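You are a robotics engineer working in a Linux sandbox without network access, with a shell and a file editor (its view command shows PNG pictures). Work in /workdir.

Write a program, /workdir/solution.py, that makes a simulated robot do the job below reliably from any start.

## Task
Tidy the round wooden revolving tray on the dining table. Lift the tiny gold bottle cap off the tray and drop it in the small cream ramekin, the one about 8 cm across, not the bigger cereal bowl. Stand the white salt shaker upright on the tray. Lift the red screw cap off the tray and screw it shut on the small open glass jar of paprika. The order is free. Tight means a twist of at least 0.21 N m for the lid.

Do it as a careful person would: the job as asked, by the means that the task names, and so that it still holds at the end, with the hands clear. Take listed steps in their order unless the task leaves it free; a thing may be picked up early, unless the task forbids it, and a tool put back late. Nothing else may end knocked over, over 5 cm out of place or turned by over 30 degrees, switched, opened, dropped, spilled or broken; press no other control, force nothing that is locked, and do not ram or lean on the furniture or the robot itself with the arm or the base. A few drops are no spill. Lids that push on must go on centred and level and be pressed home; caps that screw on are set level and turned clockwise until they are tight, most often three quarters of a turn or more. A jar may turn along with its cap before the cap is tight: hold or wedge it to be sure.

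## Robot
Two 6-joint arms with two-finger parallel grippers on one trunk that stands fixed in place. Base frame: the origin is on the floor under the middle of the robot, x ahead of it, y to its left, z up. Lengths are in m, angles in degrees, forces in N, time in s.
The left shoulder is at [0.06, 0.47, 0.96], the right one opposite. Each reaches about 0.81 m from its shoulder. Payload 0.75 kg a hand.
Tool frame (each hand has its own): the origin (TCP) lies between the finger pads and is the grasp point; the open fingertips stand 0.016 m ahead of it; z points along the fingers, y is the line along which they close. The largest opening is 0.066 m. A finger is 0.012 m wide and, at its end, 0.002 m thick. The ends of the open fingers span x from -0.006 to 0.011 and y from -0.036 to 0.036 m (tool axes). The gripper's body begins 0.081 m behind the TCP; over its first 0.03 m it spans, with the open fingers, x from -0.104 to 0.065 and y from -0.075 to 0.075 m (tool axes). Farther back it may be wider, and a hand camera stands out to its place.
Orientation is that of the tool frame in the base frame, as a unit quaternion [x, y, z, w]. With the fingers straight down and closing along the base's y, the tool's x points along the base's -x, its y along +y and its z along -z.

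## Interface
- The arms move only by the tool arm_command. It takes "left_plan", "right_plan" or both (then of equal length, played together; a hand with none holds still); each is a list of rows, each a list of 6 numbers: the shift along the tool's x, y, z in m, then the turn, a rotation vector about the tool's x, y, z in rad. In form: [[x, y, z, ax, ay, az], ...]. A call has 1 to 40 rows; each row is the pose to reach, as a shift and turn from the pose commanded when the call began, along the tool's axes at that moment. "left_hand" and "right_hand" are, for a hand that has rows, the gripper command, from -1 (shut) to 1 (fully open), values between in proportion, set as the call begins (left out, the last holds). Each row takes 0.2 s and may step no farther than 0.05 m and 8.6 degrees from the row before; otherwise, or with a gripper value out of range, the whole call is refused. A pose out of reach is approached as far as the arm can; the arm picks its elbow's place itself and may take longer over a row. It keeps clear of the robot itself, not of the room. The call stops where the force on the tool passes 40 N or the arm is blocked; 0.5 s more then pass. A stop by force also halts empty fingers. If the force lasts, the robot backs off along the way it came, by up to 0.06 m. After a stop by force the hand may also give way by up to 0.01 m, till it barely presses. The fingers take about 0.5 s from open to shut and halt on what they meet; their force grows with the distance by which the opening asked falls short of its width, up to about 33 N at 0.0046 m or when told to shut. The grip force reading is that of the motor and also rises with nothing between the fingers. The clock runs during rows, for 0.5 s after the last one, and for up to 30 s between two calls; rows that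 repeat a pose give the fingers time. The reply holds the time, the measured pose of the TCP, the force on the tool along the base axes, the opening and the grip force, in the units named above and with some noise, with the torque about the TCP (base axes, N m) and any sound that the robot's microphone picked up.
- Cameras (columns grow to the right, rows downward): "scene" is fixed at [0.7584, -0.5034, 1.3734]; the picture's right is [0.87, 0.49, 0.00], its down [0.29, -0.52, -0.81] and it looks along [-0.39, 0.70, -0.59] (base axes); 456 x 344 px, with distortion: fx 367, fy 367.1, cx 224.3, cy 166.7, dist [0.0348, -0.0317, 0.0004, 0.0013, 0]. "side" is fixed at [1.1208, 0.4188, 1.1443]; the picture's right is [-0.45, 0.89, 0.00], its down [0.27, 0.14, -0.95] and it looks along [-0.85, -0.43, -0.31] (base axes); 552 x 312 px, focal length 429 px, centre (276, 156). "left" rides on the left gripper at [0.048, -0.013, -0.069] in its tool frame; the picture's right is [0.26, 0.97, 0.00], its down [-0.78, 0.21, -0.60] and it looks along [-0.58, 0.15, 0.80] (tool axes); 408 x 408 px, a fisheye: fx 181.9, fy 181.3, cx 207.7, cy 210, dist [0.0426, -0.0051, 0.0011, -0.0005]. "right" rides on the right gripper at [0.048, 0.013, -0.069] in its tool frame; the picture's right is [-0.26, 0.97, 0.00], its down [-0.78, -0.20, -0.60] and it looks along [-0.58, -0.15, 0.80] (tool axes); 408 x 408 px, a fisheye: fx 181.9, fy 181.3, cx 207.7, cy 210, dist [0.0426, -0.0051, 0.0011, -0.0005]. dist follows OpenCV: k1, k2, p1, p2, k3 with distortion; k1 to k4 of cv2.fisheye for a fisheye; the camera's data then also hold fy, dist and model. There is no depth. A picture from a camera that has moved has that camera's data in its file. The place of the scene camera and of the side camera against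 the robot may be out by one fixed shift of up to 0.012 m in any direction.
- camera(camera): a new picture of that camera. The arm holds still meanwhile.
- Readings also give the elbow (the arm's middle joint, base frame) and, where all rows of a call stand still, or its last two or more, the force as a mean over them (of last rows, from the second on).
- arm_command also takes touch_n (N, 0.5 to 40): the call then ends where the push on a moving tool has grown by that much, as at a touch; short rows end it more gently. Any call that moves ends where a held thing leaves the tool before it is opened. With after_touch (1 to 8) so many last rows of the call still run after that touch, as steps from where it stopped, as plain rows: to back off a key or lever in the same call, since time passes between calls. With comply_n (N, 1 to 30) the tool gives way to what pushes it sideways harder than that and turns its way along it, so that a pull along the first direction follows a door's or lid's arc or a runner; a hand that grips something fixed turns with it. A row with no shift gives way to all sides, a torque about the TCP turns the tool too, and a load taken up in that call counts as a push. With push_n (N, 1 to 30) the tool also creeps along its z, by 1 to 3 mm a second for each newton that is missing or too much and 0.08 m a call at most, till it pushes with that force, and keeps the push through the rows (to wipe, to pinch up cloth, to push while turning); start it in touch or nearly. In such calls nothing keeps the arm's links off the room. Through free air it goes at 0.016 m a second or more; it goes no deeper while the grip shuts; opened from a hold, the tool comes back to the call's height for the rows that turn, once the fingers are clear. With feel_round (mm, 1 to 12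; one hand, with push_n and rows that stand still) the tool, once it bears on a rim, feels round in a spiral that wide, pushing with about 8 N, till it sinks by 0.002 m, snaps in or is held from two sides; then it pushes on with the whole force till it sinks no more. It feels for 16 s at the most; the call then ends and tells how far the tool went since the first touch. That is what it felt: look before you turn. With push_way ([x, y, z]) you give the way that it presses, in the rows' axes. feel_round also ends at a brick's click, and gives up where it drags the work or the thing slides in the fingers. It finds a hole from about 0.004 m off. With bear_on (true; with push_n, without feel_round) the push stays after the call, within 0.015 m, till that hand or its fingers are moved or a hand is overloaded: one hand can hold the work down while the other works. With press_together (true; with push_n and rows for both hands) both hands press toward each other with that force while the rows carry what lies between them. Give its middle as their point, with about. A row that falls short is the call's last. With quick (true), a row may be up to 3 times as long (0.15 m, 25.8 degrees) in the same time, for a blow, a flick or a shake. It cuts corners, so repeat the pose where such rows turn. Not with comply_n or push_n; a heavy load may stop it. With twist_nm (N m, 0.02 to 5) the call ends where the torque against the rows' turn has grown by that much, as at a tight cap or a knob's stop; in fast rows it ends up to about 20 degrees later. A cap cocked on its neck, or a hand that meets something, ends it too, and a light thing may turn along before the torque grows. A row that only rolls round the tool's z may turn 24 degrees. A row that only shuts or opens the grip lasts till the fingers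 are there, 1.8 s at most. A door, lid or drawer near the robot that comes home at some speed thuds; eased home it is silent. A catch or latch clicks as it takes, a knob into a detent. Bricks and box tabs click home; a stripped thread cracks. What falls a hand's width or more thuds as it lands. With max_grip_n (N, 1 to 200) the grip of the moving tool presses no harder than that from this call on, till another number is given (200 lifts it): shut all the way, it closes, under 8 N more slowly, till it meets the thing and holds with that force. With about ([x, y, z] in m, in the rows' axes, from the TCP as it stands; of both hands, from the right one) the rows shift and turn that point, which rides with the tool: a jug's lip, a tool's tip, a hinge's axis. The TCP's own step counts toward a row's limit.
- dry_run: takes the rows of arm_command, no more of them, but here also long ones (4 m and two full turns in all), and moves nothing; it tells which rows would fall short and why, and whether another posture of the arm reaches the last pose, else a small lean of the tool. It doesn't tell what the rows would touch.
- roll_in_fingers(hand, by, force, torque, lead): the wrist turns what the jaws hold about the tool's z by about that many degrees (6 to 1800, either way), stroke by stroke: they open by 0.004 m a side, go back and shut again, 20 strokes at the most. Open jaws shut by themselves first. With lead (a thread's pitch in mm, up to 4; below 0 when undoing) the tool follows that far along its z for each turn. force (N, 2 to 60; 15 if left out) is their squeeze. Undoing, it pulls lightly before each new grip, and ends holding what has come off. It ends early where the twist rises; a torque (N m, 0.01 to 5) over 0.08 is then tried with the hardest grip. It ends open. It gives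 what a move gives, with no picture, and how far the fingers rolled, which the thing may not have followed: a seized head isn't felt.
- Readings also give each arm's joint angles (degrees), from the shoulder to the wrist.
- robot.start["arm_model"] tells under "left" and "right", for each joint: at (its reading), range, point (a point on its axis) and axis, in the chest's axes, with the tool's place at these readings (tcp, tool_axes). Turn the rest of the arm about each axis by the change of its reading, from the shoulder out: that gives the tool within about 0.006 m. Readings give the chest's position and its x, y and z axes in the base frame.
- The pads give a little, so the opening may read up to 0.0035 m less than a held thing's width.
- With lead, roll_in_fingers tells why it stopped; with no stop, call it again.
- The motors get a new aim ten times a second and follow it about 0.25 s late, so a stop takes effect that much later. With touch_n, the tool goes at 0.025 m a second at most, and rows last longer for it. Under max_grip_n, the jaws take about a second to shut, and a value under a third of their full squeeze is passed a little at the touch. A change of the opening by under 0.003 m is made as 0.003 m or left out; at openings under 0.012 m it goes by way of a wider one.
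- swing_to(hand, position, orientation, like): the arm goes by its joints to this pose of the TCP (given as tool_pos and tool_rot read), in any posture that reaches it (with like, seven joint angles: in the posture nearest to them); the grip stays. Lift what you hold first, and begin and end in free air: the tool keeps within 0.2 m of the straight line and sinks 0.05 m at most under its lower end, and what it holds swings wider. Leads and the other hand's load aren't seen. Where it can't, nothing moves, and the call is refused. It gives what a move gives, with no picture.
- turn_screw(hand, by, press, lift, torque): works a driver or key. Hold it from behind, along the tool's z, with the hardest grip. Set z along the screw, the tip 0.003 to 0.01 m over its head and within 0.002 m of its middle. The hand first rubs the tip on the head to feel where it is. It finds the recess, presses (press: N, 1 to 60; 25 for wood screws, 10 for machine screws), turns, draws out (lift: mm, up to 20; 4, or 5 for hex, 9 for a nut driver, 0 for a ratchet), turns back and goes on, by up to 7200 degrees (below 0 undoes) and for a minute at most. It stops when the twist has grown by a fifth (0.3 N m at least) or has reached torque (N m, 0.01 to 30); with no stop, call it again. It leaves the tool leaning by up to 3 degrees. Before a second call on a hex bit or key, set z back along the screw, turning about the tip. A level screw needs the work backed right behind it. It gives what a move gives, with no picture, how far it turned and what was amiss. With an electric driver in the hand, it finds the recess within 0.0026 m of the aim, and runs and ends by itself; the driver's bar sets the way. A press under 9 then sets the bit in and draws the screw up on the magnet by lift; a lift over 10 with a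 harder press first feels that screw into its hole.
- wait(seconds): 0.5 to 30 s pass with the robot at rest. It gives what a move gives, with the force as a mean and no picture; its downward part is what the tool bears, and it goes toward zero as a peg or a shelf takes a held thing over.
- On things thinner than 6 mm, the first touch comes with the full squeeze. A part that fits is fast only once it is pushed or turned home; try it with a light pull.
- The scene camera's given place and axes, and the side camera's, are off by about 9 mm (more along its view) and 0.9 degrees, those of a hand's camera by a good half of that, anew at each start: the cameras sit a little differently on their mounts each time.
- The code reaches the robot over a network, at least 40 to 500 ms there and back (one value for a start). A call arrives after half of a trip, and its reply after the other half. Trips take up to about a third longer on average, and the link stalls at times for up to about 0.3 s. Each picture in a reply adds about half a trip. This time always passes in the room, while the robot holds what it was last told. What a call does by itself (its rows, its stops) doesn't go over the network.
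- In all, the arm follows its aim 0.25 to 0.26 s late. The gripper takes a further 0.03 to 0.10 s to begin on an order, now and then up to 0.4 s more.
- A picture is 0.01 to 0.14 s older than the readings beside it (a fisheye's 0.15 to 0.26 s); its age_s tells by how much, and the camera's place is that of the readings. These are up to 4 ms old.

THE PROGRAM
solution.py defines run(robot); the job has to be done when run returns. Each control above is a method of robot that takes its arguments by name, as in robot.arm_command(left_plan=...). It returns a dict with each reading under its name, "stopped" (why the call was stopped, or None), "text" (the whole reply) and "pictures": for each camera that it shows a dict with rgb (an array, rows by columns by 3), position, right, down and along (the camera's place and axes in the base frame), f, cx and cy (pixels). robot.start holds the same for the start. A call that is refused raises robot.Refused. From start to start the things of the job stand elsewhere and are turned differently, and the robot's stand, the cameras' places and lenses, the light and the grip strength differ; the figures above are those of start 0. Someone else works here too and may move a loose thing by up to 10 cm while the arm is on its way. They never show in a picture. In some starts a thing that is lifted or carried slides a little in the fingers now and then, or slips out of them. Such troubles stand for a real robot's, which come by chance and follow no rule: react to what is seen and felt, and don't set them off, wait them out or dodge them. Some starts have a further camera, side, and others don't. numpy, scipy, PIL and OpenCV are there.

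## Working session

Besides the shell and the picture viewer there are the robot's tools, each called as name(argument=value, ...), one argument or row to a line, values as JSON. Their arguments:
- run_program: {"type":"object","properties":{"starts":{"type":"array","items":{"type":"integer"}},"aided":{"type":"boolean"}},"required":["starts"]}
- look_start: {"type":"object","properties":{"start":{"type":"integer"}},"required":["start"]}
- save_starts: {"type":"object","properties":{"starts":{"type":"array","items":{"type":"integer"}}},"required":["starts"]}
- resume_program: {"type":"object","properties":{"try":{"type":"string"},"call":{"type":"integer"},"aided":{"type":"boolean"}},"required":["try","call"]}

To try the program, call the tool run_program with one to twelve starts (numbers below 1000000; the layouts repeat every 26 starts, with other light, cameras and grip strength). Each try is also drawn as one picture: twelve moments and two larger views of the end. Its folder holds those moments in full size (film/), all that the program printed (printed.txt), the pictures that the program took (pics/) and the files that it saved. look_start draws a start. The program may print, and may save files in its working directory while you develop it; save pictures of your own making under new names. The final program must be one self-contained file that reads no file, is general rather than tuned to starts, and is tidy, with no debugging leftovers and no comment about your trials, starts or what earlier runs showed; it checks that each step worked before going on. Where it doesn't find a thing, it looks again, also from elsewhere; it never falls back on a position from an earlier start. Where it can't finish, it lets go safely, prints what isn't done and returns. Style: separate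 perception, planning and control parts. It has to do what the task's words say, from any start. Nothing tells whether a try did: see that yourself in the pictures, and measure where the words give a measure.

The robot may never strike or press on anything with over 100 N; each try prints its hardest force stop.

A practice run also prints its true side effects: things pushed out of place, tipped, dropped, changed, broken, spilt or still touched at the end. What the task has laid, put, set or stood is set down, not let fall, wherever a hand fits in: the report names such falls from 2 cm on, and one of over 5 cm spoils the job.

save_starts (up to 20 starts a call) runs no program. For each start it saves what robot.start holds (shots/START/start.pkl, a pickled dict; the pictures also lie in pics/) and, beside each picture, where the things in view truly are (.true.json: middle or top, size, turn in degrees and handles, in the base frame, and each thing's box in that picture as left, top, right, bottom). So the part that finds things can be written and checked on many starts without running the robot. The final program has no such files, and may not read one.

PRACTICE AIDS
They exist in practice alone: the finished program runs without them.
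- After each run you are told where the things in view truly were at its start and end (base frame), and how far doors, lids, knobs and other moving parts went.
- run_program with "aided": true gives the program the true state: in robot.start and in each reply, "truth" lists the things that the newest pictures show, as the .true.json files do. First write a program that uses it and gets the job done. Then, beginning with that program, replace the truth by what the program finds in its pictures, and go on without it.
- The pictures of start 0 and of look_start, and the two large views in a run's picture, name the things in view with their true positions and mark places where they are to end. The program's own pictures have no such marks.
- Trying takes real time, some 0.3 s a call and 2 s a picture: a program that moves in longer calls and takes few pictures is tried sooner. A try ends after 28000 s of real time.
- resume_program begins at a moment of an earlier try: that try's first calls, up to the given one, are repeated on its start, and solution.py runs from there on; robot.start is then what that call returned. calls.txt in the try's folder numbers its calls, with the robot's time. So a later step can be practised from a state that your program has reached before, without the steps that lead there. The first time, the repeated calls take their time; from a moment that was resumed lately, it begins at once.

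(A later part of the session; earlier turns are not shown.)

```bash
cd /workdir; cat dev/src/d_find.py
```

```text
# ======================================================================================
# Perception: finding the things
# ======================================================================================

REDNESS = np.array([1.0, -2.0, 1.0])


def ramp(value, nothing, full):
    return np.clip((value - nothing) / (full - nothing), 0, 1)


def hue_and_chroma(rgb):
    """Hue from 0 (red) to 1 (yellow), and chroma from 0 (grey) to 1, for warm colours."""
    red, green, blue = np.moveaxis(rgb.astype(np.float32), -1, 0)
    return (green - blue) / np.maximum(red - blue, 1), (red - blue) / np.maximum(red, 1)


def red(rgb):
    hue, chroma = hue_and_chroma(rgb)
    return ramp(hue, 0.36, 0.26) * ramp(chroma, 0.08, 0.18)


def crimson(rgb):
    """A strict red, which dark wood is not."""
    return ramp(rgb @ REDNESS / np.maximum(rgb[..., 0], 1), 0.25, 0.5)


def glossy_red(rgb):
    return np.maximum(red(rgb), 0.75 * ramp(rgb.min(-1), 190.0, 220.0))


def pale(rgb):
    return ramp(np.abs(hue_and_chroma(rgb)[1]), 0.48, 0.35) * ramp(rgb.max(-1), 80.0, 130.0)


def glossy_gold(rgb):
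    hue, chroma = hue_and_chroma(rgb)
    warm = np.maximum(ramp(hue, 0.25, 0.55), ramp(chroma, 0.2, 0.1)) * ramp(chroma, -0.2, -0.08)
    return warm * ramp(rgb.max(-1), 50.0, 80.0)


def wooden(rgb):
    hue, chroma = hue_and_chroma(rgb)
    return ramp(np.abs(hue - 0.5), 0.25, 0.15) * ramp(chroma, 0.25, 0.4)


class Shape(NamedTuple):
    """A round thing, and how it is known from above: by a circular edge and by a coloured patch."""

    name: str           # the same for all forms of one thing
    radius: float
    height: float
    edge: tuple         # height and radius
    patch: tuple        # height and radius
    tint: Callable
    convincing: float   # the least score that counts as seeing it in a single picture


TRAY = Shape("tray", 0.165, 0.040, (0.027, 0.155), (0.027, 0.14), wooden, 0.25)
CAP = Shape("bottle cap", 0.0145, 0.006, (0.005, 0.0138), (0.006, 0.010), glossy_gold, 0.45)
LID = Shape("red cap", 0.0195, 0.018, (0.017, 0.019), (0.018, 0.015), glossy_red, 0.45)
RAMEKIN = Shape("ramekin", 0.042, 0.041, (0.040, 0.041), (0.038, 0.034), pale, 0.42)
SHAKER = Shape("salt shaker", 0.021, 0.082, (0.069, 0.0155), (0.072, 0.011), pale, 0.5)
FALLEN_SHAKER = SHAKER._replace(radius=0.058, height=0.042, convincing=0.65)    # placed by its waist
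JAR = Shape("jar", 0.0215, 0.1005, (0.099, 0.0165), (0.050, 0.012), red, 0.24)
CAPPED_JAR = Shape("jar", 0.0215, 0.106, (0.105, 0.019), (0.106, 0.016), glossy_red, 0.45)
TRAY_FLOOR = 0.027
SHAKER_PROFILE = ((0.0, 0.008, 0.058, 0.069, 0.077), (0.018, 0.021, 0.0145, 0.016, 0.012))    # heights, radii
WAIST, FALLEN_WAIST, FALLEN_DIP = 0.058, 0.017, 5 * DEG    # its waist's height, upright and fallen; its head's dip


def from_afar(shape):
    """How a thing is known from a distance: the glass jar by the top of its paprika."""
    return JAR._replace(edge=(0.058, 0.018), patch=(0.058, 0.012), convincing=0.45) if shape is JAR else shape


def edge_directions(rgb):
    """The edges of a picture as complex numbers: the angle is twice the normal's, the size up to 1."""
    lab = cv2.GaussianBlur(cv2.cvtColor(rgb, cv2.COLOR_RGB2Lab) * np.float32([0.6, 1.5, 1.5]), (0, 0), 0.9)
    slope = (cv2.Sobel(lab, -1, 0, 1) + 1j * cv2.Sobel(lab, -1, 1, 0)) / 8
    return (slope ** 2).sum(-1) / ((np.abs(slope) ** 2).sum(-1) + 3.0 ** 2)


def level_grid(middle, half, step):
    """Points in the level plane through middle, up to half away along x and along y."""
    xs, ys = (c + step * np.arange(-round(h / step), round(h / step) + 1) for c, h in zip(middle, half))
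    return np.stack(np.meshgrid(xs, ys, middle[2], indexing="ij"), -1)[:, :, 0]


def score_places(shape, views, middle, half, step):
    """A grid of places for the thing's foot, and how well its edge and patch show at each, up to 1."""
    count = int(shape.edge[1] / step) + 4
    offsets = step * (np.arange(-count, count + 1)[:, None] + 1j * np.arange(-count, count + 1))
    ring = np.exp(-0.5 * ((np.abs(offsets) - shape.edge[1]) / (0.5 * step + 0.0002)) ** 2)
    ring, radial = ring / ring.sum(), np.exp(2j * np.angle(offsets))
    disc = (np.abs(offsets) <= shape.patch[1]) / (np.abs(offsets) <= shape.patch[1]).sum()
    grid = level_grid(middle, np.add(half, count * step), step)
    fit, tint, weights = np.zeros((3,) + grid.shape[:2])
    for view in views:
        rgb, clear = view.sample(grid + shape.edge[0] * UP)
        clear = cv2.erode(clear, np.ones((3, 3)))
        edges, edge_seen = edge_directions(rgb) * clear, cv2.filter2D(clear, -1, ring)
        rgb, clear = view.sample(grid + shape.patch[0] * UP)
        patch_seen = cv2.filter2D(clear, -1, disc)
        sight = view.eye - grid - shape.edge[0] * UP
        distance = np.linalg.norm(sight, axis=-1)
        steepness = ramp(sight[..., 2] / distance, np.minimum(2 * distance, 0.45), 0.8)
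        weight = ramp(edge_seen, 0.4, 0.9) * ramp(patch_seen, 0.2, 0.7) * steepness / distance ** 2
        fit += weight / np.maximum(edge_seen, 0.4) * (cv2.filter2D(edges.real, -1, ring * radial.real)
                                                      + cv2.filter2D(edges.imag, -1, ring * radial.imag))
        tint += weight / np.maximum(patch_seen, 0.2) * cv2.filter2D(shape.tint(rgb) * clear, -1, disc)
        weights += weight
    inner = (slice(count, -count),) * 2
    return grid[inner], (np.maximum(fit, 0) * tint ** 2 / (weights + 1.0) ** 3)[inner]


def shows(shape, view, place):
    """Whether the thing's colour shows where its patch should be, from any side."""
    rgb, clear = view.sample(np.array([circle(place + shape.patch[0] * UP, 0.6 * shape.patch[1])]))
    return (shape.tint(rgb) * clear).sum() >= 0.3 * clear.sum()


def shaker_fit(view, waists, axis, margin=0.0012):
    """For each place of the salt shaker's waist: how sharply its outline shows, and how pale it is inside."""
    sight, heights = waists.mean(0) - view.eye, np.arange(0.006, 0.073, 0.006)
    aside = unit(np.cross(axis, sight))
    fan = np.outer(np.sin(np.arange(-50, 51, 25) * DEG), aside), np.cos(np.arange(-50, 51, 25) * DEG)[:, None]
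    headward, footward = unit(np.cross(sight, aside)), np.cross(axis, aside) * np.sign(axis @ sight)
    flank = np.outer(heights - WAIST, axis), np.outer(np.interp(heights, *SHAKER_PROFILE), aside)
    head, foot = fan[0] + fan[1] * headward, fan[0] + fan[1] * footward
    outline = np.vstack([flank[0] + flank[1], flank[0] - flank[1], 0.008 * axis + 0.016 * head, 0.018 * foot - WAIST * axis])
    outward = np.vstack([unit(flank[1]), -unit(flank[1]), head, [-headward] * len(foot)])
    (inner, seen), (outer, clear) = (view.sample(waists[:, None] + outline + way * outward) for way in (-margin, margin))
    step, counts = np.linalg.norm(outer.astype(float) - inner, axis=-1), seen * clear
    weights = counts / np.maximum(counts.sum(1, keepdims=True), 0.7 * len(outline))
    return (weights * step / (step + 30)).sum(1), (weights * pale(inner)).sum(1)


def fallen_axis(towards):
    return np.cos(FALLEN_DIP) * spokes(towards) - np.sin(FALLEN_DIP) * UP


def fallen_shaker(view, places):
    """The score, the waist's place and the head's direction of the likeliest fallen salt shaker at about one of places."""
    def best(places, towards, margin):
        sharp, inside = shaker_fit(view, places + FALLEN_WAIST * UP, fallen_axis(towards), margin)
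        scores = sharp * np.sqrt(inside)
        return scores.max(), places[scores.argmax()], towards

    rough = sorted((best(places, towards, 0.005) for towards in np.arange(0, 360, 15) * DEG), key=lambda fit: -fit[0])
    return max((best(level_grid(place, (0.008, 0.008), 0.001).reshape(-1, 3), towards + change, 0.0012)
                for _, place, towards in rough[:6] for change in np.arange(-9, 10, 3) * DEG), key=lambda fit: fit[0])


def pinpoint(shape, view, place):
    """The exact place of a flat cylinder, from its top edge and the near part of its foot."""
    around = spokes(np.arange(0, 360, 10) * DEG)
    near = around[around @ spokes(heading(place, view.eye)) > 0.3]
    outward = np.vstack([around, near])
    outline = shape.edge[1] * outward + np.outer(np.arange(len(outward)) < len(around), shape.height * UP)
    places = level_grid(place, (0.004, 0.004), 0.0004).reshape(-1, 3)
    inner, outer = (view.sample(places[:, None] + outline + way * outward)[0] for way in (-0.0007, 0.0007))
    return places[np.sqrt(np.linalg.norm(outer.astype(float) - inner, axis=-1)).sum(1).argmax()]


def red_edge(view, points, outward, reach):
    """How far along outward from each point a red thing ends, and how sharply."""
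    along = np.arange(-reach, reach, 0.0001)
    rgb = view.sample(points[:, None] + along[:, None] * outward[:, None])[0]
    fall = -np.gradient(cv2.GaussianBlur(rgb @ REDNESS, (0, 0), 3, sigmaY=0.1), axis=1)
    return along[fall.argmax(1)], np.maximum(fall.max(1), 1e-6)


def robust_fit(slopes, values, weights, prior=0.0):
    """Least squares that pays little heed to values which are off by over a few tenths of a millimetre."""
    solution = np.zeros(slopes.shape[1])
    for scale in (0.004, 0.002, 0.001, 0.0005, 0.0003):
        weighted = slopes.T * weights / (1 + ((values - slopes @ solution) / scale) ** 2)
        solution = np.linalg.solve(weighted @ slopes + np.diag(prior + np.full(len(solution), 1e-6)), weighted @ values)
    return solution, np.mean(np.abs(values - slopes @ solution) < 0.0005)


def jar_axis(view, place):
    """The jar's place, from the disc of paprika that shows through its mouth from straight above."""
    outward, middle, radius = spokes(np.arange(0, 360, 5) * DEG), place + 0.07 * UP, 0.0142
    for reach in (0.005, 0.002):
        offsets, sharpness = red_edge(view, middle + radius * outward, outward, reach)
        change, agreement = robust_fit(np.c_[outward[:, :2], np.ones(len(outward))], offsets, sharpness)
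        middle, radius = middle + (*change[:2], 0), radius + change[2]
    return middle - 0.07 * UP if agreement > 0.6 else None


def lid_from_above(view, lid):
    """The pose of the held red cap's foot, from its near lower edge and its far upper edge; lid is the expected one."""
    fan = spokes(heading((0, 0), carry(inverse(lid), view.eye)) + np.arange(-54, 55, 3) * DEG)
    points = np.vstack([LID.radius * fan, 0.017 * UP - 0.0188 * fan])
    for reach in (0.007, 0.0025, 0.0012):
        normals = unit(np.cross(np.cross(UP, points), points - carry(inverse(lid), view.eye)))
        normals *= np.sign((normals * (points - LID.height / 2 * UP)).sum(1, keepdims=True))
        offsets, sharpness = red_edge(view, carry(lid, points), normals @ lid[:3, :3].T, reach)
        shift, agreement = robust_fit(normals, offsets, sharpness / sharpness.mean(), prior=np.array([0, 0, 0.15]))
        lid = lid @ make_pose(shift)
    return lid if agreement > 0.6 else None


def lid_from_beside(view, foot):
    """How far from the expected foot the red cap on the jar shows from the side, if it shows."""
    near, heights = heading(foot, view.eye), np.arange(0.0013, 0.017, 0.0019)
    fan, aside = LID.radius * spokes(near + np.arange(-63, 64, 9) * DEG), spokes(near + np.pi / 2)
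    inside = np.vstack([fan + height * UP for height in heights])
    around = np.vstack([fan + height * UP for height in (-0.0027, -0.0007, 0.0185, 0.0205)]
                       + [np.outer(heights, UP) + reach * aside for reach in (-0.022, -0.02, 0.02, 0.022)])
    shift = np.zeros(3)
    for step, count in ((0.0025, 12), (0.0005, 7)):
        shifts = shift + step * np.array(list(itertools.product(range(-count, count + 1), repeat=3)))
        within, without = (crimson(view.sample(foot + shifts[:, None] + points)[0]) for points in (inside, around))
        scores = within.mean(1) - without.mean(1) - 60 * (shifts ** 2).sum(1)
        shift = shifts[scores.argmax()]
    return shift if scores.max() > 0.35 else None


def table_margin(views, grid, tray):
    """How many cells within the table top each point of a level grid lies; the top has the tray's colour."""
    chromas = []
    for view in views:
        rgb, clear = view.sample(grid)
        counts = (clear > 0) & (unit(view.eye - grid)[..., 2] > 0.6) & (rgb.max(-1) > 70)
        chromas.append(np.ma.masked_array(hue_and_chroma(rgb)[1], ~counts))
    chroma = np.ma.median(np.ma.array(chromas), axis=0).filled(0)
    top = (chroma > 0.8 * np.median(chroma[apart(grid, tray) < TRAY.radius])).astype(np.uint8)
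    top = cv2.morphologyEx(top, cv2.MORPH_CLOSE, np.ones((5, 5)))
    cv2.drawContours(top, cv2.findContours(top, cv2.RETR_EXTERNAL, cv2.CHAIN_APPROX_SIMPLE)[0], -1, 1, cv2.FILLED)
    return cv2.distanceTransform(top, cv2.DIST_L2, 5)


def cap_shows_in(view, ramekin):
    """Whether the bottle cap shows in the ramekin: by its gold or, where glare makes it white, by its outline."""
    grid = level_grid(ramekin + RAMEKIN.height * UP, (0.04, 0.04), 0.0007)
    rgb, clear = view.sample(grid)
    chroma = hue_and_chroma(rgb)[1][(apart(grid, ramekin) < 0.033) & (clear > 0)]
    gold = len(chroma) and np.mean(chroma > np.median(chroma) + 0.2) > 0.02
    return bool(gold or score_places(CAP, [view], ramekin + 0.006 * UP, (0.018, 0.018), 0.001)[1].max() > 0.5)
```

```bash
cd /workdir; sed -n 1,300p dev/src/e_plan.py
```

```text
# ======================================================================================
# Planning
# ======================================================================================

EASY_REACH, FULL_REACH = 0.577, 0.585    # from shoulder to wrist, for fine work and on the way
LEAST_BEND = 15 * DEG                    # a straighter wrist may flip over
FINGERTIPS = 0.016
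FULL_GAP, HOLD_GAP, SCREW_GAP = 0.066, 0.06, 0.054


def hand_pose(arm, point, tilt=0.0, yaw=0.0, lean=0.0):
    """The tool at point, fingers down, then tilted away from the shoulder, leant aside and turned by yaw."""
    facing = turn((heading(arm.shoulder, point) + yaw) * UP)
    return make_pose(point, facing @ turn([lean, 0, 0]) @ turn([0, np.pi - tilt, 0]))


def stance(arm, pose):
    """The tool's heading and distance from the shoulder, its height, tilt, yaw and lean."""
    point = pose[:3, 3]
    towards = heading(arm.shoulder, point)
    yaw, lean, pitch = Rotation.from_matrix(turn(-towards * UP) @ pose[:3, :3] @ turn([0, np.pi, 0])).as_euler("ZXY")
    return np.array([towards, apart(point, arm.shoulder), point[2], -pitch, yaw, lean])


def wrist_from_shoulder(arm, pose):
    return carry(arm.chain_pose(pose), -arm.chain.hand_length * UP) - arm.chain.shoulder


def corner(opposite, first, second):
    """A triangle's angle between its first and second side."""
    return np.arccos(np.clip((first ** 2 + second ** 2 - opposite ** 2) / (2 * first * second), -1, 1))


def wrist_bends(arm, pose):
    """How far the hand is bent from the forearm's line: downward, and to the left."""
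    out, fingers, chain = wrist_from_shoulder(arm, pose), pose[:3, 2], arm.chain
    length, ahead = np.linalg.norm(out), unit(out * (1, 1, 0))
    at_wrist = corner(chain.upper_arm, length, chain.forearm)
    return (np.arctan2(-fingers[2], fingers @ ahead) - at_wrist + np.arcsin(out[2] / length),
            np.arcsin(fingers @ np.cross(UP, ahead)))


def spare_reach(arm, pose):
    """About how much farther out the arm could work, as far as its length and its shoulder go."""
    out = wrist_from_shoulder(arm, pose)
    length = np.linalg.norm(out)
    slope = np.arcsin(out[2] / length) + corner(arm.chain.forearm, length, arm.chain.upper_arm)
    return min(EASY_REACH - length, 0.21 * (slope - arm.least_slope))


def easy(arm, pose):
    return spare_reach(arm, pose) > 0


def within_reach(arm, pose):
    """The pose, drawn toward the shoulder as far as the arm's length asks for."""
    out = wrist_from_shoulder(arm, pose)
    excess = np.hypot(*out[:2]) - np.sqrt(max(FULL_REACH ** 2 - out[2] ** 2, 0))
    return make_pose(-max(excess, 0) * unit(out * (1, 1, 0))) @ pose


def backed(arm, pose, distance):
    """The pose, drawn back along the fingers and upward."""
    return within_reach(arm, make_pose(distance * unit(0.6 * UP - pose[:3, 2])) @ pose)


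def lookout(arm, pose, height):
    """A pose above the given one from which the hand's camera looks well down."""
    _, _, _, tilt, yaw, _ = stance(arm, pose)
    return within_reach(arm, hand_pose(arm, pose[:3, 3] + height * UP, min(tilt, 42 * DEG), yaw))


def vantage(arm, place, yaw):
    """A pose for looking down at place, with the hand tilted as far as the distance asks for."""
    far = ramp(apart(place, arm.shoulder), 0.55, 0.68)
    return within_reach(arm, hand_pose(arm, place * (1, 1, 0) + 0.2 * UP, far * 39 * DEG, (1 - 0.6 * far) * yaw))


def line(start, end, step):
    """Poses from start to end along a straight line, at most step apart."""
    whole = between(start, end)
    count = int(max(np.linalg.norm(whole[:3]) / step, np.linalg.norm(whole[3:]) / (7.5 * DEG))) + 1
    return [nudged(start, whole * (k + 1) / count) for k in range(count)]


def arc(arm, start, end, step=0.04):
    """Poses from start to end along an arc round the shoulder, which keeps the way within reach."""
    first, last = stance(arm, start), stance(arm, end)
    change = last - first
    length = np.linalg.norm(change[:3] * (max(first[1], last[1]), 1, 1))
    count = int(max(length / step, np.linalg.norm(change[3:] + (0, change[0], 0)) / (8 * DEG))) + 1
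    return [within_reach(arm, hand_pose(arm, arm.shoulder * (1, 1, 0) + distance * spokes(towards) + z * UP, *angles))
            for towards, distance, z, *angles in np.linspace(first, last, count + 1)[1:]]


def stays_bent(arm, start, end):
    """Whether the wrist keeps from straightening on the arc from start to end."""
    return all(np.hypot(*wrist_bends(arm, pose)) > LEAST_BEND for pose in arc(arm, start, end))


def thinned(poses, step):
    """Some of the poses after the first, about step apart, with the last."""
    steps = np.array([between(start, end) for start, end in zip(poses, poses[1:])])
    lengths = np.cumsum(np.maximum(np.linalg.norm(steps[:, :3], axis=1) / step,
                                   np.linalg.norm(steps[:, 3:], axis=1) / (8 * DEG)))
    return [poses[k + 1] for k in np.flatnonzero(np.diff(np.floor(lengths), prepend=0)[:-1])] + poses[-1:]


def tilts_to(most):
    return np.arange(0, most + 1, 3) * DEG


def yaws_at(tilt):
    """The turns of the hand about the vertical that the wrist allows at a tilt."""
    most = int(max(150 - 2.2 * abs(tilt) / DEG, 40) / 5)
    return np.arange(-most, most + 1) * 5 * DEG


# Where the left hand takes its first pictures: x, y, z, tilt, yaw, lean. The right hand mirrors it.
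SURVEY = ((0.30, 0.28, 0.27, 0, 0, 0), (0.34, 0.16, 0.22, 0, -50, 0), (0.42, 0.17, 0.26, -10, 35, 7),
          (0.53, 0.24, 0.24, 0, -15, 0), (0.58, 0.30, 0.27, 2, -80, 12), (0.52, 0.38, 0.30, 10, -35, -15),
          (0.42, 0.34, 0.33, -15, 20, 18), (0.31, 0.40, 0.30, 0, -70, 0), (0.31, 0.47, 0.33, 0, 0, 0))
SURVEY_ALONE = ((0.46, 0.08, 0.22, 30, 5, 0), (0.34, 0.05, 0.22, 10, 40, 0))    # in the middle, one hand at a time


def survey_pose(arm, stop):
    x, y, z, tilt, yaw, lean = stop
    mirror = 1 if arm.side == "left" else -1
    return hand_pose(arm, np.array([x, mirror * y, z]), tilt * DEG, mirror * yaw * DEG, mirror * lean * DEG)


def lowest_tip(pose):
    """The height of the fingertips' lowest corner."""
    return carry(pose, [(x, 0, FINGERTIPS) for x in (-0.006, 0.006)])[:, 2].min()


def hand_boxes(arm, gap):
    """The hand as boxes in the tool frame, each by its low and its high corner; the first four are the fingertips."""
    finger = np.array([[(-0.008, 0, -0.001), (0.008, 0.007, FINGERTIPS)], [(-0.013, 0, -0.012), (0.013, 0.014, -0.001)],
                       [(-0.020, 0, -0.030), (0.020, 0.020, -0.012)], [(-0.026, 0, -0.078), (0.026, 0.025, -0.030)]])
    fingers = [(box + (0, gap / 2, 0)) * (1, mirror, 1) for box in finger for mirror in (1, -1)]
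    body = [[(-0.022, -0.076, -0.105), (0.020, 0.076, -0.078)], [(-0.035, -0.035, -0.220), (0.030, 0.035, -0.080)],
            [(-0.104, -0.022, -0.135), (-0.06, 0.022, -0.095)], [(-0.114, -0.022, -0.135), (0.000, 0.022, -0.108)]]
    camera = np.array([(0.028, 0.002, -0.090), (0.063, 0.025, -0.068)]) * (1, -1 if arm.side == "left" else 1, 1)
    return np.sort(fingers + body + [camera], axis=1)


def hand_points(arm):
    """Points all over a hand, where it is now."""
    points = [list(itertools.product(*np.linspace(low, high, 5).T)) for low, high in hand_boxes(arm, arm.gap)]
    return carry(arm.pose, np.vstack(points))


def hand_room(arm, poses, gap, points):
    """For each pose, how far the hand stays from the points."""
    poses = np.array(poses)
    local = (points - poses[:, None, :3, 3]) @ poses[:, :3, :3]
    return np.min([np.linalg.norm(local - np.clip(local, *box), axis=-1).min(1) for box in hand_boxes(arm, gap)], axis=0)


class Bite(NamedTuple):
    """How a thing is gripped."""

    height: float   # above its foot
    ahead: float    # of the TCP
    look: float     # from how far above the grip the hand takes its last look
    gap: float      # how far the fingers open
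    width: float    # the most that they can stand apart when they hold it


BITES = {CAP: Bite(0.003, 0.013, 0.04, 0.043, 0.033), LID: Bite(0.008, 0.008, 0.04, SCREW_GAP, 0.043),
         CAPPED_JAR: Bite(0.066, 0.0, 0.09, FULL_GAP, 0.047), SHAKER: Bite(WAIST, 0.002, 0.11, FULL_GAP, 0.046),
         FALLEN_SHAKER: Bite(FALLEN_WAIST, 0.009, 0.07, 0.048, 0.046)}


def grip_pose(arm, shape, place, tilt, yaw, lean=0.0):
    return hand_pose(arm, place + BITES[shape].height * UP, tilt, yaw, lean) @ make_pose(-BITES[shape].ahead * UP)


# The red cap's way onto the neck: its tilt in degrees, and how far its low edge is outside the neck and below the rim.
HOOK = ((20, 0.0035, 0.0035), (20, 0.0, 0.0035), (20, -0.0035, 0.0035), (13, -0.0035, 0.0045),
        (6, -0.0035, 0.0055), (0, -0.0035, 0.007), (0, -0.001, 0.008))


def hooking_poses(arm, seat, mouth):
    """Poses that tilt the red cap, draw its low edge against the neck and level it; in seat it lies on the rim."""
    across = unit(np.cross(seat[:3, 1], UP))
    ways = [[make_pose(-outside * ahead - depth * UP)
             @ swivel(mouth - JAR.edge[1] * ahead, tilt * DEG * np.cross(ahead, UP)) @ seat
             for tilt, outside, depth in HOOK] for ahead in (across, -across)]
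    return min(ways, key=lambda way: abs(np.linalg.norm(wrist_from_shoulder(arm, way[0])) - 0.35))


def screwing_pose(arm, jar, yaw):
    """The pose in which the fingertips stand either side of the red cap on the jar."""
    return hand_pose(arm, jar + (CAPPED_JAR.height - 0.013 + FINGERTIPS) * UP, 0, yaw)


def screwing_stroke(arm, jar, holder):
    """The first and last yaw of a long clockwise roll over the jar that keeps clear of the holding hand."""
    yaws = np.arange(160, -161, -10) * DEG
    points = hand_points(holder)
    room = hand_room(arm, [screwing_pose(arm, jar, yaw) for yaw in yaws], SCREW_GAP, points[points[:, 2] > 0.12])
    spans = [(first, last) for first, last in itertools.combinations(range(len(yaws)), 2) if last - first >= 6]
    first, last = max(spans, key=lambda span: np.ptp(span) ** 0.5 * (min(0.02, *room[span[0]:span[1] + 1]) - 0.004))
    return yaws[first], yaws[last]


class Load(NamedTuple):
    """A thing in the hand."""

    shape: Shape
    origin: np.ndarray   # where it stood
    tilt: float          # the hand's tilt at which it is upright
    bends: tuple         # how the wrist was bent when it was taken
    hang: float          # how far its foot lies below the TCP
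    foot: np.ndarray     # its foot's pose in the tool frame

    @classmethod
    def of(cls, arm, pose, shape, place):
        """The thing that stands at place while the hand holds it in pose."""
        return cls(shape, place, stance(arm, pose)[3], wrist_bends(arm, pose), pose[2, 3] - place[2],
                   inverse(pose) @ make_pose(place))


class Choice(NamedTuple):
    """A pose for an arm, with what else the plan has settled."""

    cost: float
    arm: object
    pose: np.ndarray
    detail: object = None


def cheapest(choices):
    return min((choice for choice in choices if choice), key=lambda choice: choice.cost, default=None)


def tight_spot(room):
    """The cost of having little room, in the measure of degrees of tilt."""
    return np.where(room > 0.001, 3000 * np.maximum(0.012 - room, 0), np.inf)


class Scene:
    """Where the things stand, and where that leaves room for a hand."""

    MIDDLE, HALF = np.array([0.52, -0.05, 0.0]), (0.36, 0.6)    # the part of the table that the arms can reach
    PLANK_FRONT, PLANK_TOP = 0.178, 0.085                       # what the arms stand on
    HOLD_HEIGHT = 0.067                                         # where the second hand takes the jar

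    def __init__(self):
        self.places = {}
        self.guesses = {}                        # by name, where to look first for things whose places are in doubt
        self.standing_room = np.zeros((0, 3))    # places on the table top, well away from its edges
        self.shaker_heading = 0.0                # where the salt shaker's head points, if it has fallen
        self.ruled_out = []                      # where a thing that is being looked for has proved not to be
        self.plank = np.array([(self.PLANK_FRONT, y, self.PLANK_TOP - below)
                               for y in np.arange(-0.6, 0.6, 0.01) for below in (0, 0.025)])

    def others(self, shape):
        """The things other than this one and the tray, each with its place."""
        return [(other, place) for other, place in self.places.items() if other.name not in (shape.name, TRAY.name)]

    def lose(self, shape, guess):
        self.guesses[shape.name] = np.r_[guess[:2], self.ground(guess)]
        self.places = {other: place for other, place in self.places.items() if other.name != shape.name}

    def put(self, shape, place):
        self.lose(shape, place)
        self.places[shape] = place

    def last_seen(self, shape):
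        return self.places.get(shape, self.guesses.get(shape.name))

    def ground(self, points):
        return TRAY_FLOOR * (apart(points, self.places[TRAY]) < TRAY.radius)

    def best_place(self, shape, views, middle, half, step):
        """The likeliest free place for a thing, on the table or on the tray, and its score."""
        best, tray = (None, 0.0), self.places.get(TRAY)
        areas = [(middle * (1, 1, 0), half)]
        if shape is not TRAY:
            areas.append((tray + TRAY_FLOOR * UP, (TRAY.radius,) * 2))
        for centre, extent in areas:
            grid, scores = score_places(shape if len(views) == 1 else from_afar(shape), views, centre, extent, step)
            scores[(np.abs(grid - middle)[..., :2] > half).any(-1)] = 0
            if shape is not TRAY:
                inside = apart(grid, tray) < TRAY.edge[1] - shape.edge[1] + 0.005
                scores[~inside if centre[2] else apart(grid, tray) < TRAY.radius] = 0
                for other, place in self.others(shape):
                    scores[apart(grid, place) < other.radius] = 0
            for place in self.ruled_out if len(views) > 1 else ():
                scores[apart(grid, place) < 0.04] = 0
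            if scores.max() > best[1]:
                best = grid.reshape(-1, 3)[scores.argmax()], scores.max()
        return best

    def likeliest(self, shape, view, middle, reach):
        """The form, place and score with which one picture shows a thing near middle; the shaker may stand or lie."""
        if shape.name != SHAKER.name:
```

```bash
cd /workdir; sed -n 300,570p dev/src/e_plan.py
```

```text
        if shape.name != SHAKER.name:
            return shape, *self.best_place(shape, [view], middle, (reach, reach), 0.001)
        standing = self.best_place(SHAKER, [view], middle, (reach, reach), 0.001)
        lying = self.best_fallen_place(view, middle, reach)
        lies = lying[1] > max(standing[1], FALLEN_SHAKER.convincing - 0.1 * (FALLEN_SHAKER in self.places))
        return (FALLEN_SHAKER, *lying) if lies else (SHAKER, *standing)

    def best_fallen_place(self, view, middle, reach):
        """The likeliest place for the fallen salt shaker's waist, and its score; notes which way it points."""
        places = level_grid(middle * (1, 1, 0), (reach, reach), 0.004).reshape(-1, 3)
        places[:, 2] = self.ground(places)
        rgb, clear = view.sample(places[None] + FALLEN_WAIST * UP)
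        free = [apart(places, place) > other.radius for other, place in self.others(SHAKER)]
        places = places[np.all(free + [(pale(rgb) * clear)[0] > 0.5], axis=0)]
        if not len(places):
            return None, 0.0
        score, place, self.shaker_heading = fallen_shaker(view, places)
        return place, score

    # ---- room and ways ----

    def _obstacles(self, arm, without):
        points = [circle(self.places[TRAY] + TRAY.height * UP, radius) for radius in (TRAY.edge[1], TRAY.radius)]
        for shape, place in self.others(without):
            points += [circle(place + share * shape.height * UP, shape.radius) for share in (0.6, 1.0)]
        points += [circle(arm.shoulder + z * UP, 0.06) for z in (-0.08, -0.04, 0.0, 0.04)]
        return np.vstack(points + [self.plank])

    def room(self, arm, poses, gap=FULL_GAP, without=TRAY, load=None):
        """For each pose, how far the hand and its load stay from all else; the fingertips may meet the ground."""
        poses, points = np.array(poses), self._obstacles(arm, without)
        points = points[apart(points, poses[:, None, :3, 3]).min(0) < 0.25]
        corners = np.array([point for box in hand_boxes(arm, gap)[4:] for point in itertools.product(*box.T)])
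        corners = corners @ poses[:, :3, :3].transpose(0, 2, 1) + poses[:, None, :3, 3]
        rooms = [(corners[..., 2] - self.ground(corners)).min(1)]
        if len(points):
            rooms.append(hand_room(arm, poses, gap, points))
        if len(points) and load:
            offsets = points - poses[:, None, :3, 3]
            beside = np.linalg.norm(offsets[..., :2], axis=-1) - load.shape.radius
            rooms.append(np.maximum(beside, -offsets[..., 2] - load.hang).min(1))
        if load:
            rooms.append(poses[:, 2, 3] - load.hang - self.ground(poses[:, :3, 3]))
        return np.min(rooms, axis=0)

    def route(self, arm, goal):
        """A clear way with one summit, from above the hand to above or below goal; a load is kept low."""
        poses = [arm.pose] + arc(arm, arm.pose, goal, 0.01)
        places = np.array([pose[:3, 3] for pose in poses])
        heights = np.full(len(poses), min(places[[0, -1], 2])) if arm.load else places[:, 2].copy()

        def lifted(indices):
            return [within_reach(arm, raised(poses[k], heights[k] - places[k, 2])) for k in indices]

        blocked = np.arange(len(poses))
        while len(blocked):
            room = self.room(arm, lifted(blocked), arm.gap, load=arm.load)
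            blocked = blocked[(room < 0.02) & (heights[blocked] < 0.25)]
            heights[blocked] += 0.005
        heights = (heights - np.maximum(apart(places[:, None], places) - 0.015, 0)).max(1)
        heights = np.minimum(np.maximum.accumulate(heights), np.maximum.accumulate(heights[::-1])[::-1])
        return lifted(range(len(poses)))

    # ---- grips ----

    def best_grip(self, arm, shape, choices, sideways=False):
        """The best of choices for gripping a thing, given the room there, with the wrist bent down or sideways."""
        choices = [choice for choice in choices
                   if easy(arm, choice.pose) and wrist_bends(arm, choice.pose)[sideways] > LEAST_BEND]
        if not choices:
            return None
        rooms = [self.room(arm, [backed(arm, choice.pose, distance) for choice in choices], BITES[shape].gap, shape)
                 for distance in (0.0, 0.04)]
        return cheapest(choice._replace(cost=choice.cost + cost + 10 * sideways)
                        for choice, cost in zip(choices, tight_spot(np.min(rooms, axis=0))) if np.isfinite(cost))

    def grip(self, arm, shape, place, tilt, sideways=False):
        """The best pose with this tilt for taking or leaving a thing at place."""
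        return self.best_grip(arm, shape, [Choice((tilt + 0.05 * abs(yaw)) / DEG, arm, grip_pose(arm, shape, place, tilt, yaw))
                                           for yaw in yaws_at(tilt)], sideways)

    def transfer(self, arm, shape, place, goals, most_tilt):
        """The best grip from which a thing can be left upright at one of goals, the detail; earlier goals are better."""
        choices = []
        for tilt, sideways in itertools.product(tilts_to(most_tilt), (False, True)):
            if choices and tilt / DEG > cheapest(choices).cost:
                break
            take = self.grip(arm, shape, place, tilt, sideways=sideways)
            for rank, goal in enumerate(goals if take else ()):
                leave = self.grip(arm, shape, goal, tilt, sideways=sideways)
                if leave:
                    choices.append(take._replace(cost=take.cost + leave.cost - tilt / DEG + 5 * rank, detail=goal))
        return cheapest(choices)

    def leave(self, arm, place):
        """The best pose for leaving the held thing upright at place, with the wrist still bent as it was."""
        load = arm.load
        return cheapest(self.grip(arm, load.shape, place, load.tilt, sideways=sideways)
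                        for sideways in (False, True) if load.bends[sideways] > 0.8 * LEAST_BEND)

    def handover_spots(self, arms, shape):
        """Free places for a thing on the tray and the table, those that both hands reach best first."""
        tray = self.places[TRAY]
        floor = level_grid(tray + TRAY_FLOOR * UP, (0.12, 0.12), 0.02).reshape(-1, 3)
        table = self.standing_room[::5]
        spots = np.vstack([floor[apart(floor, tray) < 0.125], table[apart(table, tray) > TRAY.radius + 0.05]])
        gaps = [apart(spots, place) - other.radius for other, place in self.others(shape)]
        spots = spots[np.min(gaps + [spots[:, 0] - self.PLANK_FRONT - 0.04], axis=0) > 0.06]
        return spots[np.argsort(np.max([apart(spots, arm.shoulder) for arm in arms], axis=0))]

    def drop(self, arm):
        """The best pose for letting the bottle cap go in the ramekin's mouth."""
        choices = []
        for tilt, height in itertools.product(tilts_to(75)[::2], np.arange(0.025, 0.08, 0.008)):
            for sideways in (False, True):
                if not choices or tilt / DEG + 800 * height < cheapest(choices).cost:
                    choice = self.grip(arm, CAP, self.places[RAMEKIN] + height * UP, tilt, sideways)
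                    choices += [choice._replace(cost=choice.cost + 800 * height)] if choice else []
        return cheapest(choices)

    def overlook(self, arm, place, seat):
        """A pose much like seat, but with the hand's camera straight above the jar at place."""
        towards = hand_pose(arm, place)[:3, :3]
        rotations = [seat[:3, :3]] + [towards @ turn([0, -tilt, 0]) @ turn(roll * DEG * UP)
                                      for tilt in tilts_to(45) for roll in range(-120, 121, 10)]
        for rotation in sorted(rotations, key=lambda rotation: -np.trace(seat[:3, :3].T @ rotation)):
            pose = make_pose(place + (JAR.height + 0.105) * UP - rotation @ arm.eye, rotation)
            if -0.1 < -rotation[2, 0] < 0.22 and easy(arm, pose) and self.room(arm, [pose], SCREW_GAP)[0] > 0.008:
                return pose
        return None

    def lid_transfer(self, arm, place, most_tilt):
        """The best grip on the red cap at place from which the arm can sight the jar and set the cap on it."""
        jar = self.places[JAR] + 0.006 * spokes(heading(arm.shoulder, self.places[JAR]))
        choice = self.transfer(arm, LID, place, [jar + JAR.height * UP], most_tilt)
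        return choice if choice and self.overlook(arm, jar, choice.pose) is not None else None

    # ---- the fallen salt shaker ----

    def fallen_grip(self, arm, place, facing, tilt):
        """The best pose for the fallen shaker at place, with the hand facing along it and tilted that way."""
        yaw = wrap(facing - heading(arm.shoulder, place))
        choices = [Choice((0.3 * abs(tilt) + abs(lean)) / DEG, arm, grip_pose(arm, FALLEN_SHAKER, place, tilt, yaw, lean))
                   for lean in np.arange(-16, 17, 8) * DEG if abs(yaw) < 155 * DEG]
        return self.best_grip(arm, FALLEN_SHAKER, choices)

    def rescue(self, arms, place):
        """The best grip on the fallen shaker; the detail is its next form, place and grip, on the tray.

        A hand that leans over its head can stand it up by tilting. If none gets at it so, it is laid where one does.
        """
        middle = self.places[TRAY] + TRAY_FLOOR * UP
        spots = sorted(level_grid(middle, (0.08, 0.08), 0.04).reshape(-1, 3), key=lambda spot: apart(spot, middle))[:13]
        spots = [spot for spot in spots if all(apart(spot, at) > 0.07 + other.radius for other, at in self.others(SHAKER))]

        @functools.cache
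        def stands(arm, tilt):
            return [(spot, leave) for spot in spots for sideways in (False, True)
                    if (leave := self.grip(arm, SHAKER, spot, tilt + 90 * DEG + FALLEN_DIP, sideways))]

        def rightings(place, towards):
            for arm, tilt in itertools.product(arms, np.arange(-35, -19, 5) * DEG):
                take = self.fallen_grip(arm, place, towards, tilt)
                for spot, leave in stands(arm, tilt) if take else ():
                    if stays_bent(arm, raised(take.pose, 0.06), leave.pose):
                        yield take._replace(cost=take.cost + leave.cost + 200 * apart(spot, middle),
                                            detail=(SHAKER, spot, leave.pose))

        @functools.cache
        def promise(index, towards):
            nearest = min(apart(spots[index], arm.shoulder) for arm in arms)
            return 100 * nearest + (0 if any(rightings(spots[index], towards)) else 200)

        def shunts():
            for arm, flip, tilt in itertools.product(arms, (0, np.pi), np.arange(-30, 56, 10) * DEG):
                takes = {skew: self.fallen_grip(arm, place, self.shaker_heading + flip + skew * DEG, tilt)
                         for skew in (0, -15, 15)}
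                take = cheapest(take._replace(cost=take.cost + 2 * abs(skew)) for skew, take in takes.items() if take)
                for index, towards in itertools.product(range(len(spots)), np.arange(0, 360, 30) * DEG) if take else ():
                    leave = self.fallen_grip(arm, spots[index], towards + flip, tilt)
                    if leave and stays_bent(arm, raised(take.pose, 0.06), leave.pose):
                        yield take._replace(cost=take.cost + leave.cost + promise(index, towards),
                                            detail=(FALLEN_SHAKER, spots[index], leave.pose))

        return cheapest(rightings(place, self.shaker_heading)) or cheapest(shunts())

    # ---- the jar ----

    def jar_room(self, spots):
        """How far the jar would stand from all else at each of spots."""
        gaps = [apart(spots, place) - shape.radius for shape, place in self.places.items() if shape is not CAPPED_JAR]
        return np.min(gaps + [spots[:, 0] - self.PLANK_FRONT], axis=0) - JAR.radius

    def jar_way(self, start, end):
        """The roomiest way for the jar from start to end, round the tray, if it has room enough."""
        tray, length = self.places[TRAY], apart(start, end)
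        share = np.linspace(0, 1, int(length / 0.008) + 2)
        towards = spokes(heading(tray, start) + share * wrap(heading(tray, end) - heading(tray, start)))
        distance = apart(tray, start) + share * (apart(tray, end) - apart(tray, start))
        ways = [tray + towards * (distance + bulge * length * np.sin(np.pi * share))[:, None]
                for bulge in (0, 0.07, -0.07, 0.15, -0.15)]
        near_ends = np.maximum(0.012 - 0.3 * length * np.minimum(share, 1 - share), 0)
        rooms = [min((self.jar_room(way) + near_ends).min(), 0.018) for way in ways]
        return ways[np.argmax(rooms)] if max(rooms) > 0.007 else None

    def shift(self, arm, start, end):
        """The best grip for moving the jar from start to end without turning it."""
        way, choices = self.jar_way(start, end), []
        for tilt in tilts_to(39) if way is not None else ():
            if choices and tilt / DEG > cheapest(choices).cost:
                break
            for yaw in yaws_at(tilt)[np.abs(yaws_at(tilt)) < 95 * DEG]:
                take = grip_pose(arm, CAPPED_JAR, start, tilt, yaw)
                poses = [make_pose(point - start) @ take for point in way]
                if all(easy(arm, pose) and wrist_bends(arm, pose)[0] > LEAST_BEND for pose in poses):
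                    room = self.room(arm, poses, without=CAPPED_JAR).min()
                    choices.append(Choice((tilt + 0.05 * abs(yaw)) / DEG + tight_spot(room + 0.004), arm, take))
        return cheapest(choice for choice in choices if np.isfinite(choice.cost))

    def hold(self, arm, jar):
        """The best pose for holding the jar from the side while it stands on the table; a level, deep hold is best."""
        poses, costs = [], []
        for tilt, yaw, short in itertools.product((85, 82), range(-50, 51, 5), (0, 0.004)):
            pose = hand_pose(arm, jar + self.HOLD_HEIGHT * UP, tilt * DEG, yaw * DEG) @ make_pose(-short * UP)
            if easy(arm, pose):
                poses.append(pose)
                costs.append(2.5 * (85 - tilt) + 0.1 * abs(yaw) + 2000 * short
                             + 1000 * max(0.012 - spare_reach(arm, pose), 0))
        if not poses:
            return None
        rooms = [self.room(arm, [backed(arm, pose, distance) for pose in poses], HOLD_GAP, CAPPED_JAR)
                 for distance in (0.0, 0.03)]
        rooms.append(hand_room(arm, poses, HOLD_GAP, self.plank - arm.reading_error(poses[np.argmin(costs)])))
        costs += tight_spot(np.min(rooms, axis=0))
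        return Choice(costs.min(), arm, poses[costs.argmin()]) if np.isfinite(costs.min()) else None

    def station(self, arms, patience):
        """The best hold of the jar that lets the other hand screw from straight above.

        The detail is the place to which the jar must first be moved, if any; patience is the cost of moving it at all.
        """
        jar, best = self.places[CAPPED_JAR], None
        spots = self.standing_room[self.jar_room(self.standing_room) > 0.011]
        for spot in [None] + sorted(spots, key=lambda spot: apart(spot, jar)):
            place, spare, cost = (jar, 0.0, 0.0) if spot is None else (spot, 0.004, patience + 100 * apart(spot, jar))
            if best and cost > best.cost:
                break
            for arm, holder in itertools.permutations(arms):
                hold = spare_reach(arm, raised(screwing_pose(arm, place, 0), 0.01)) > spare and self.hold(holder, place)
                if hold and not (best and cost + hold.cost > best.cost):
                    if spot is None or any(self.shift(mover, jar, spot) for mover in arms):
                        best = hold._replace(cost=cost + hold.cost, detail=spot)
        return best

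    # ---- the revolving tray ----

    def tray_stroke(self, arm, angle):
        """The poses in which the shut fingertips, pressed on the tray, take it round anticlockwise by angle."""
        tray = self.places[TRAY] + TRAY_FLOOR * UP
        riders = [(place, 0.035 + max(shape.radius, shape.height / 2)) for shape, place in self.places.items() if place[2]]
        for tilt, first in itertools.product(tilts_to(33), np.arange(0, 360, 10) * DEG):
            tips = tray + 0.09 * spokes(first + np.linspace(0, angle, int(abs(angle) / (8 * DEG)) + 2))
            poses = [hand_pose(arm, tip, tilt) @ make_pose(-FINGERTIPS * UP) for tip in tips]
            if all(easy(arm, pose) for pose in poses) and all(apart(tips[0], place) > berth for place, berth in riders):
                return Choice(tilt / DEG, arm, poses[0], poses[1:])
        return None
```

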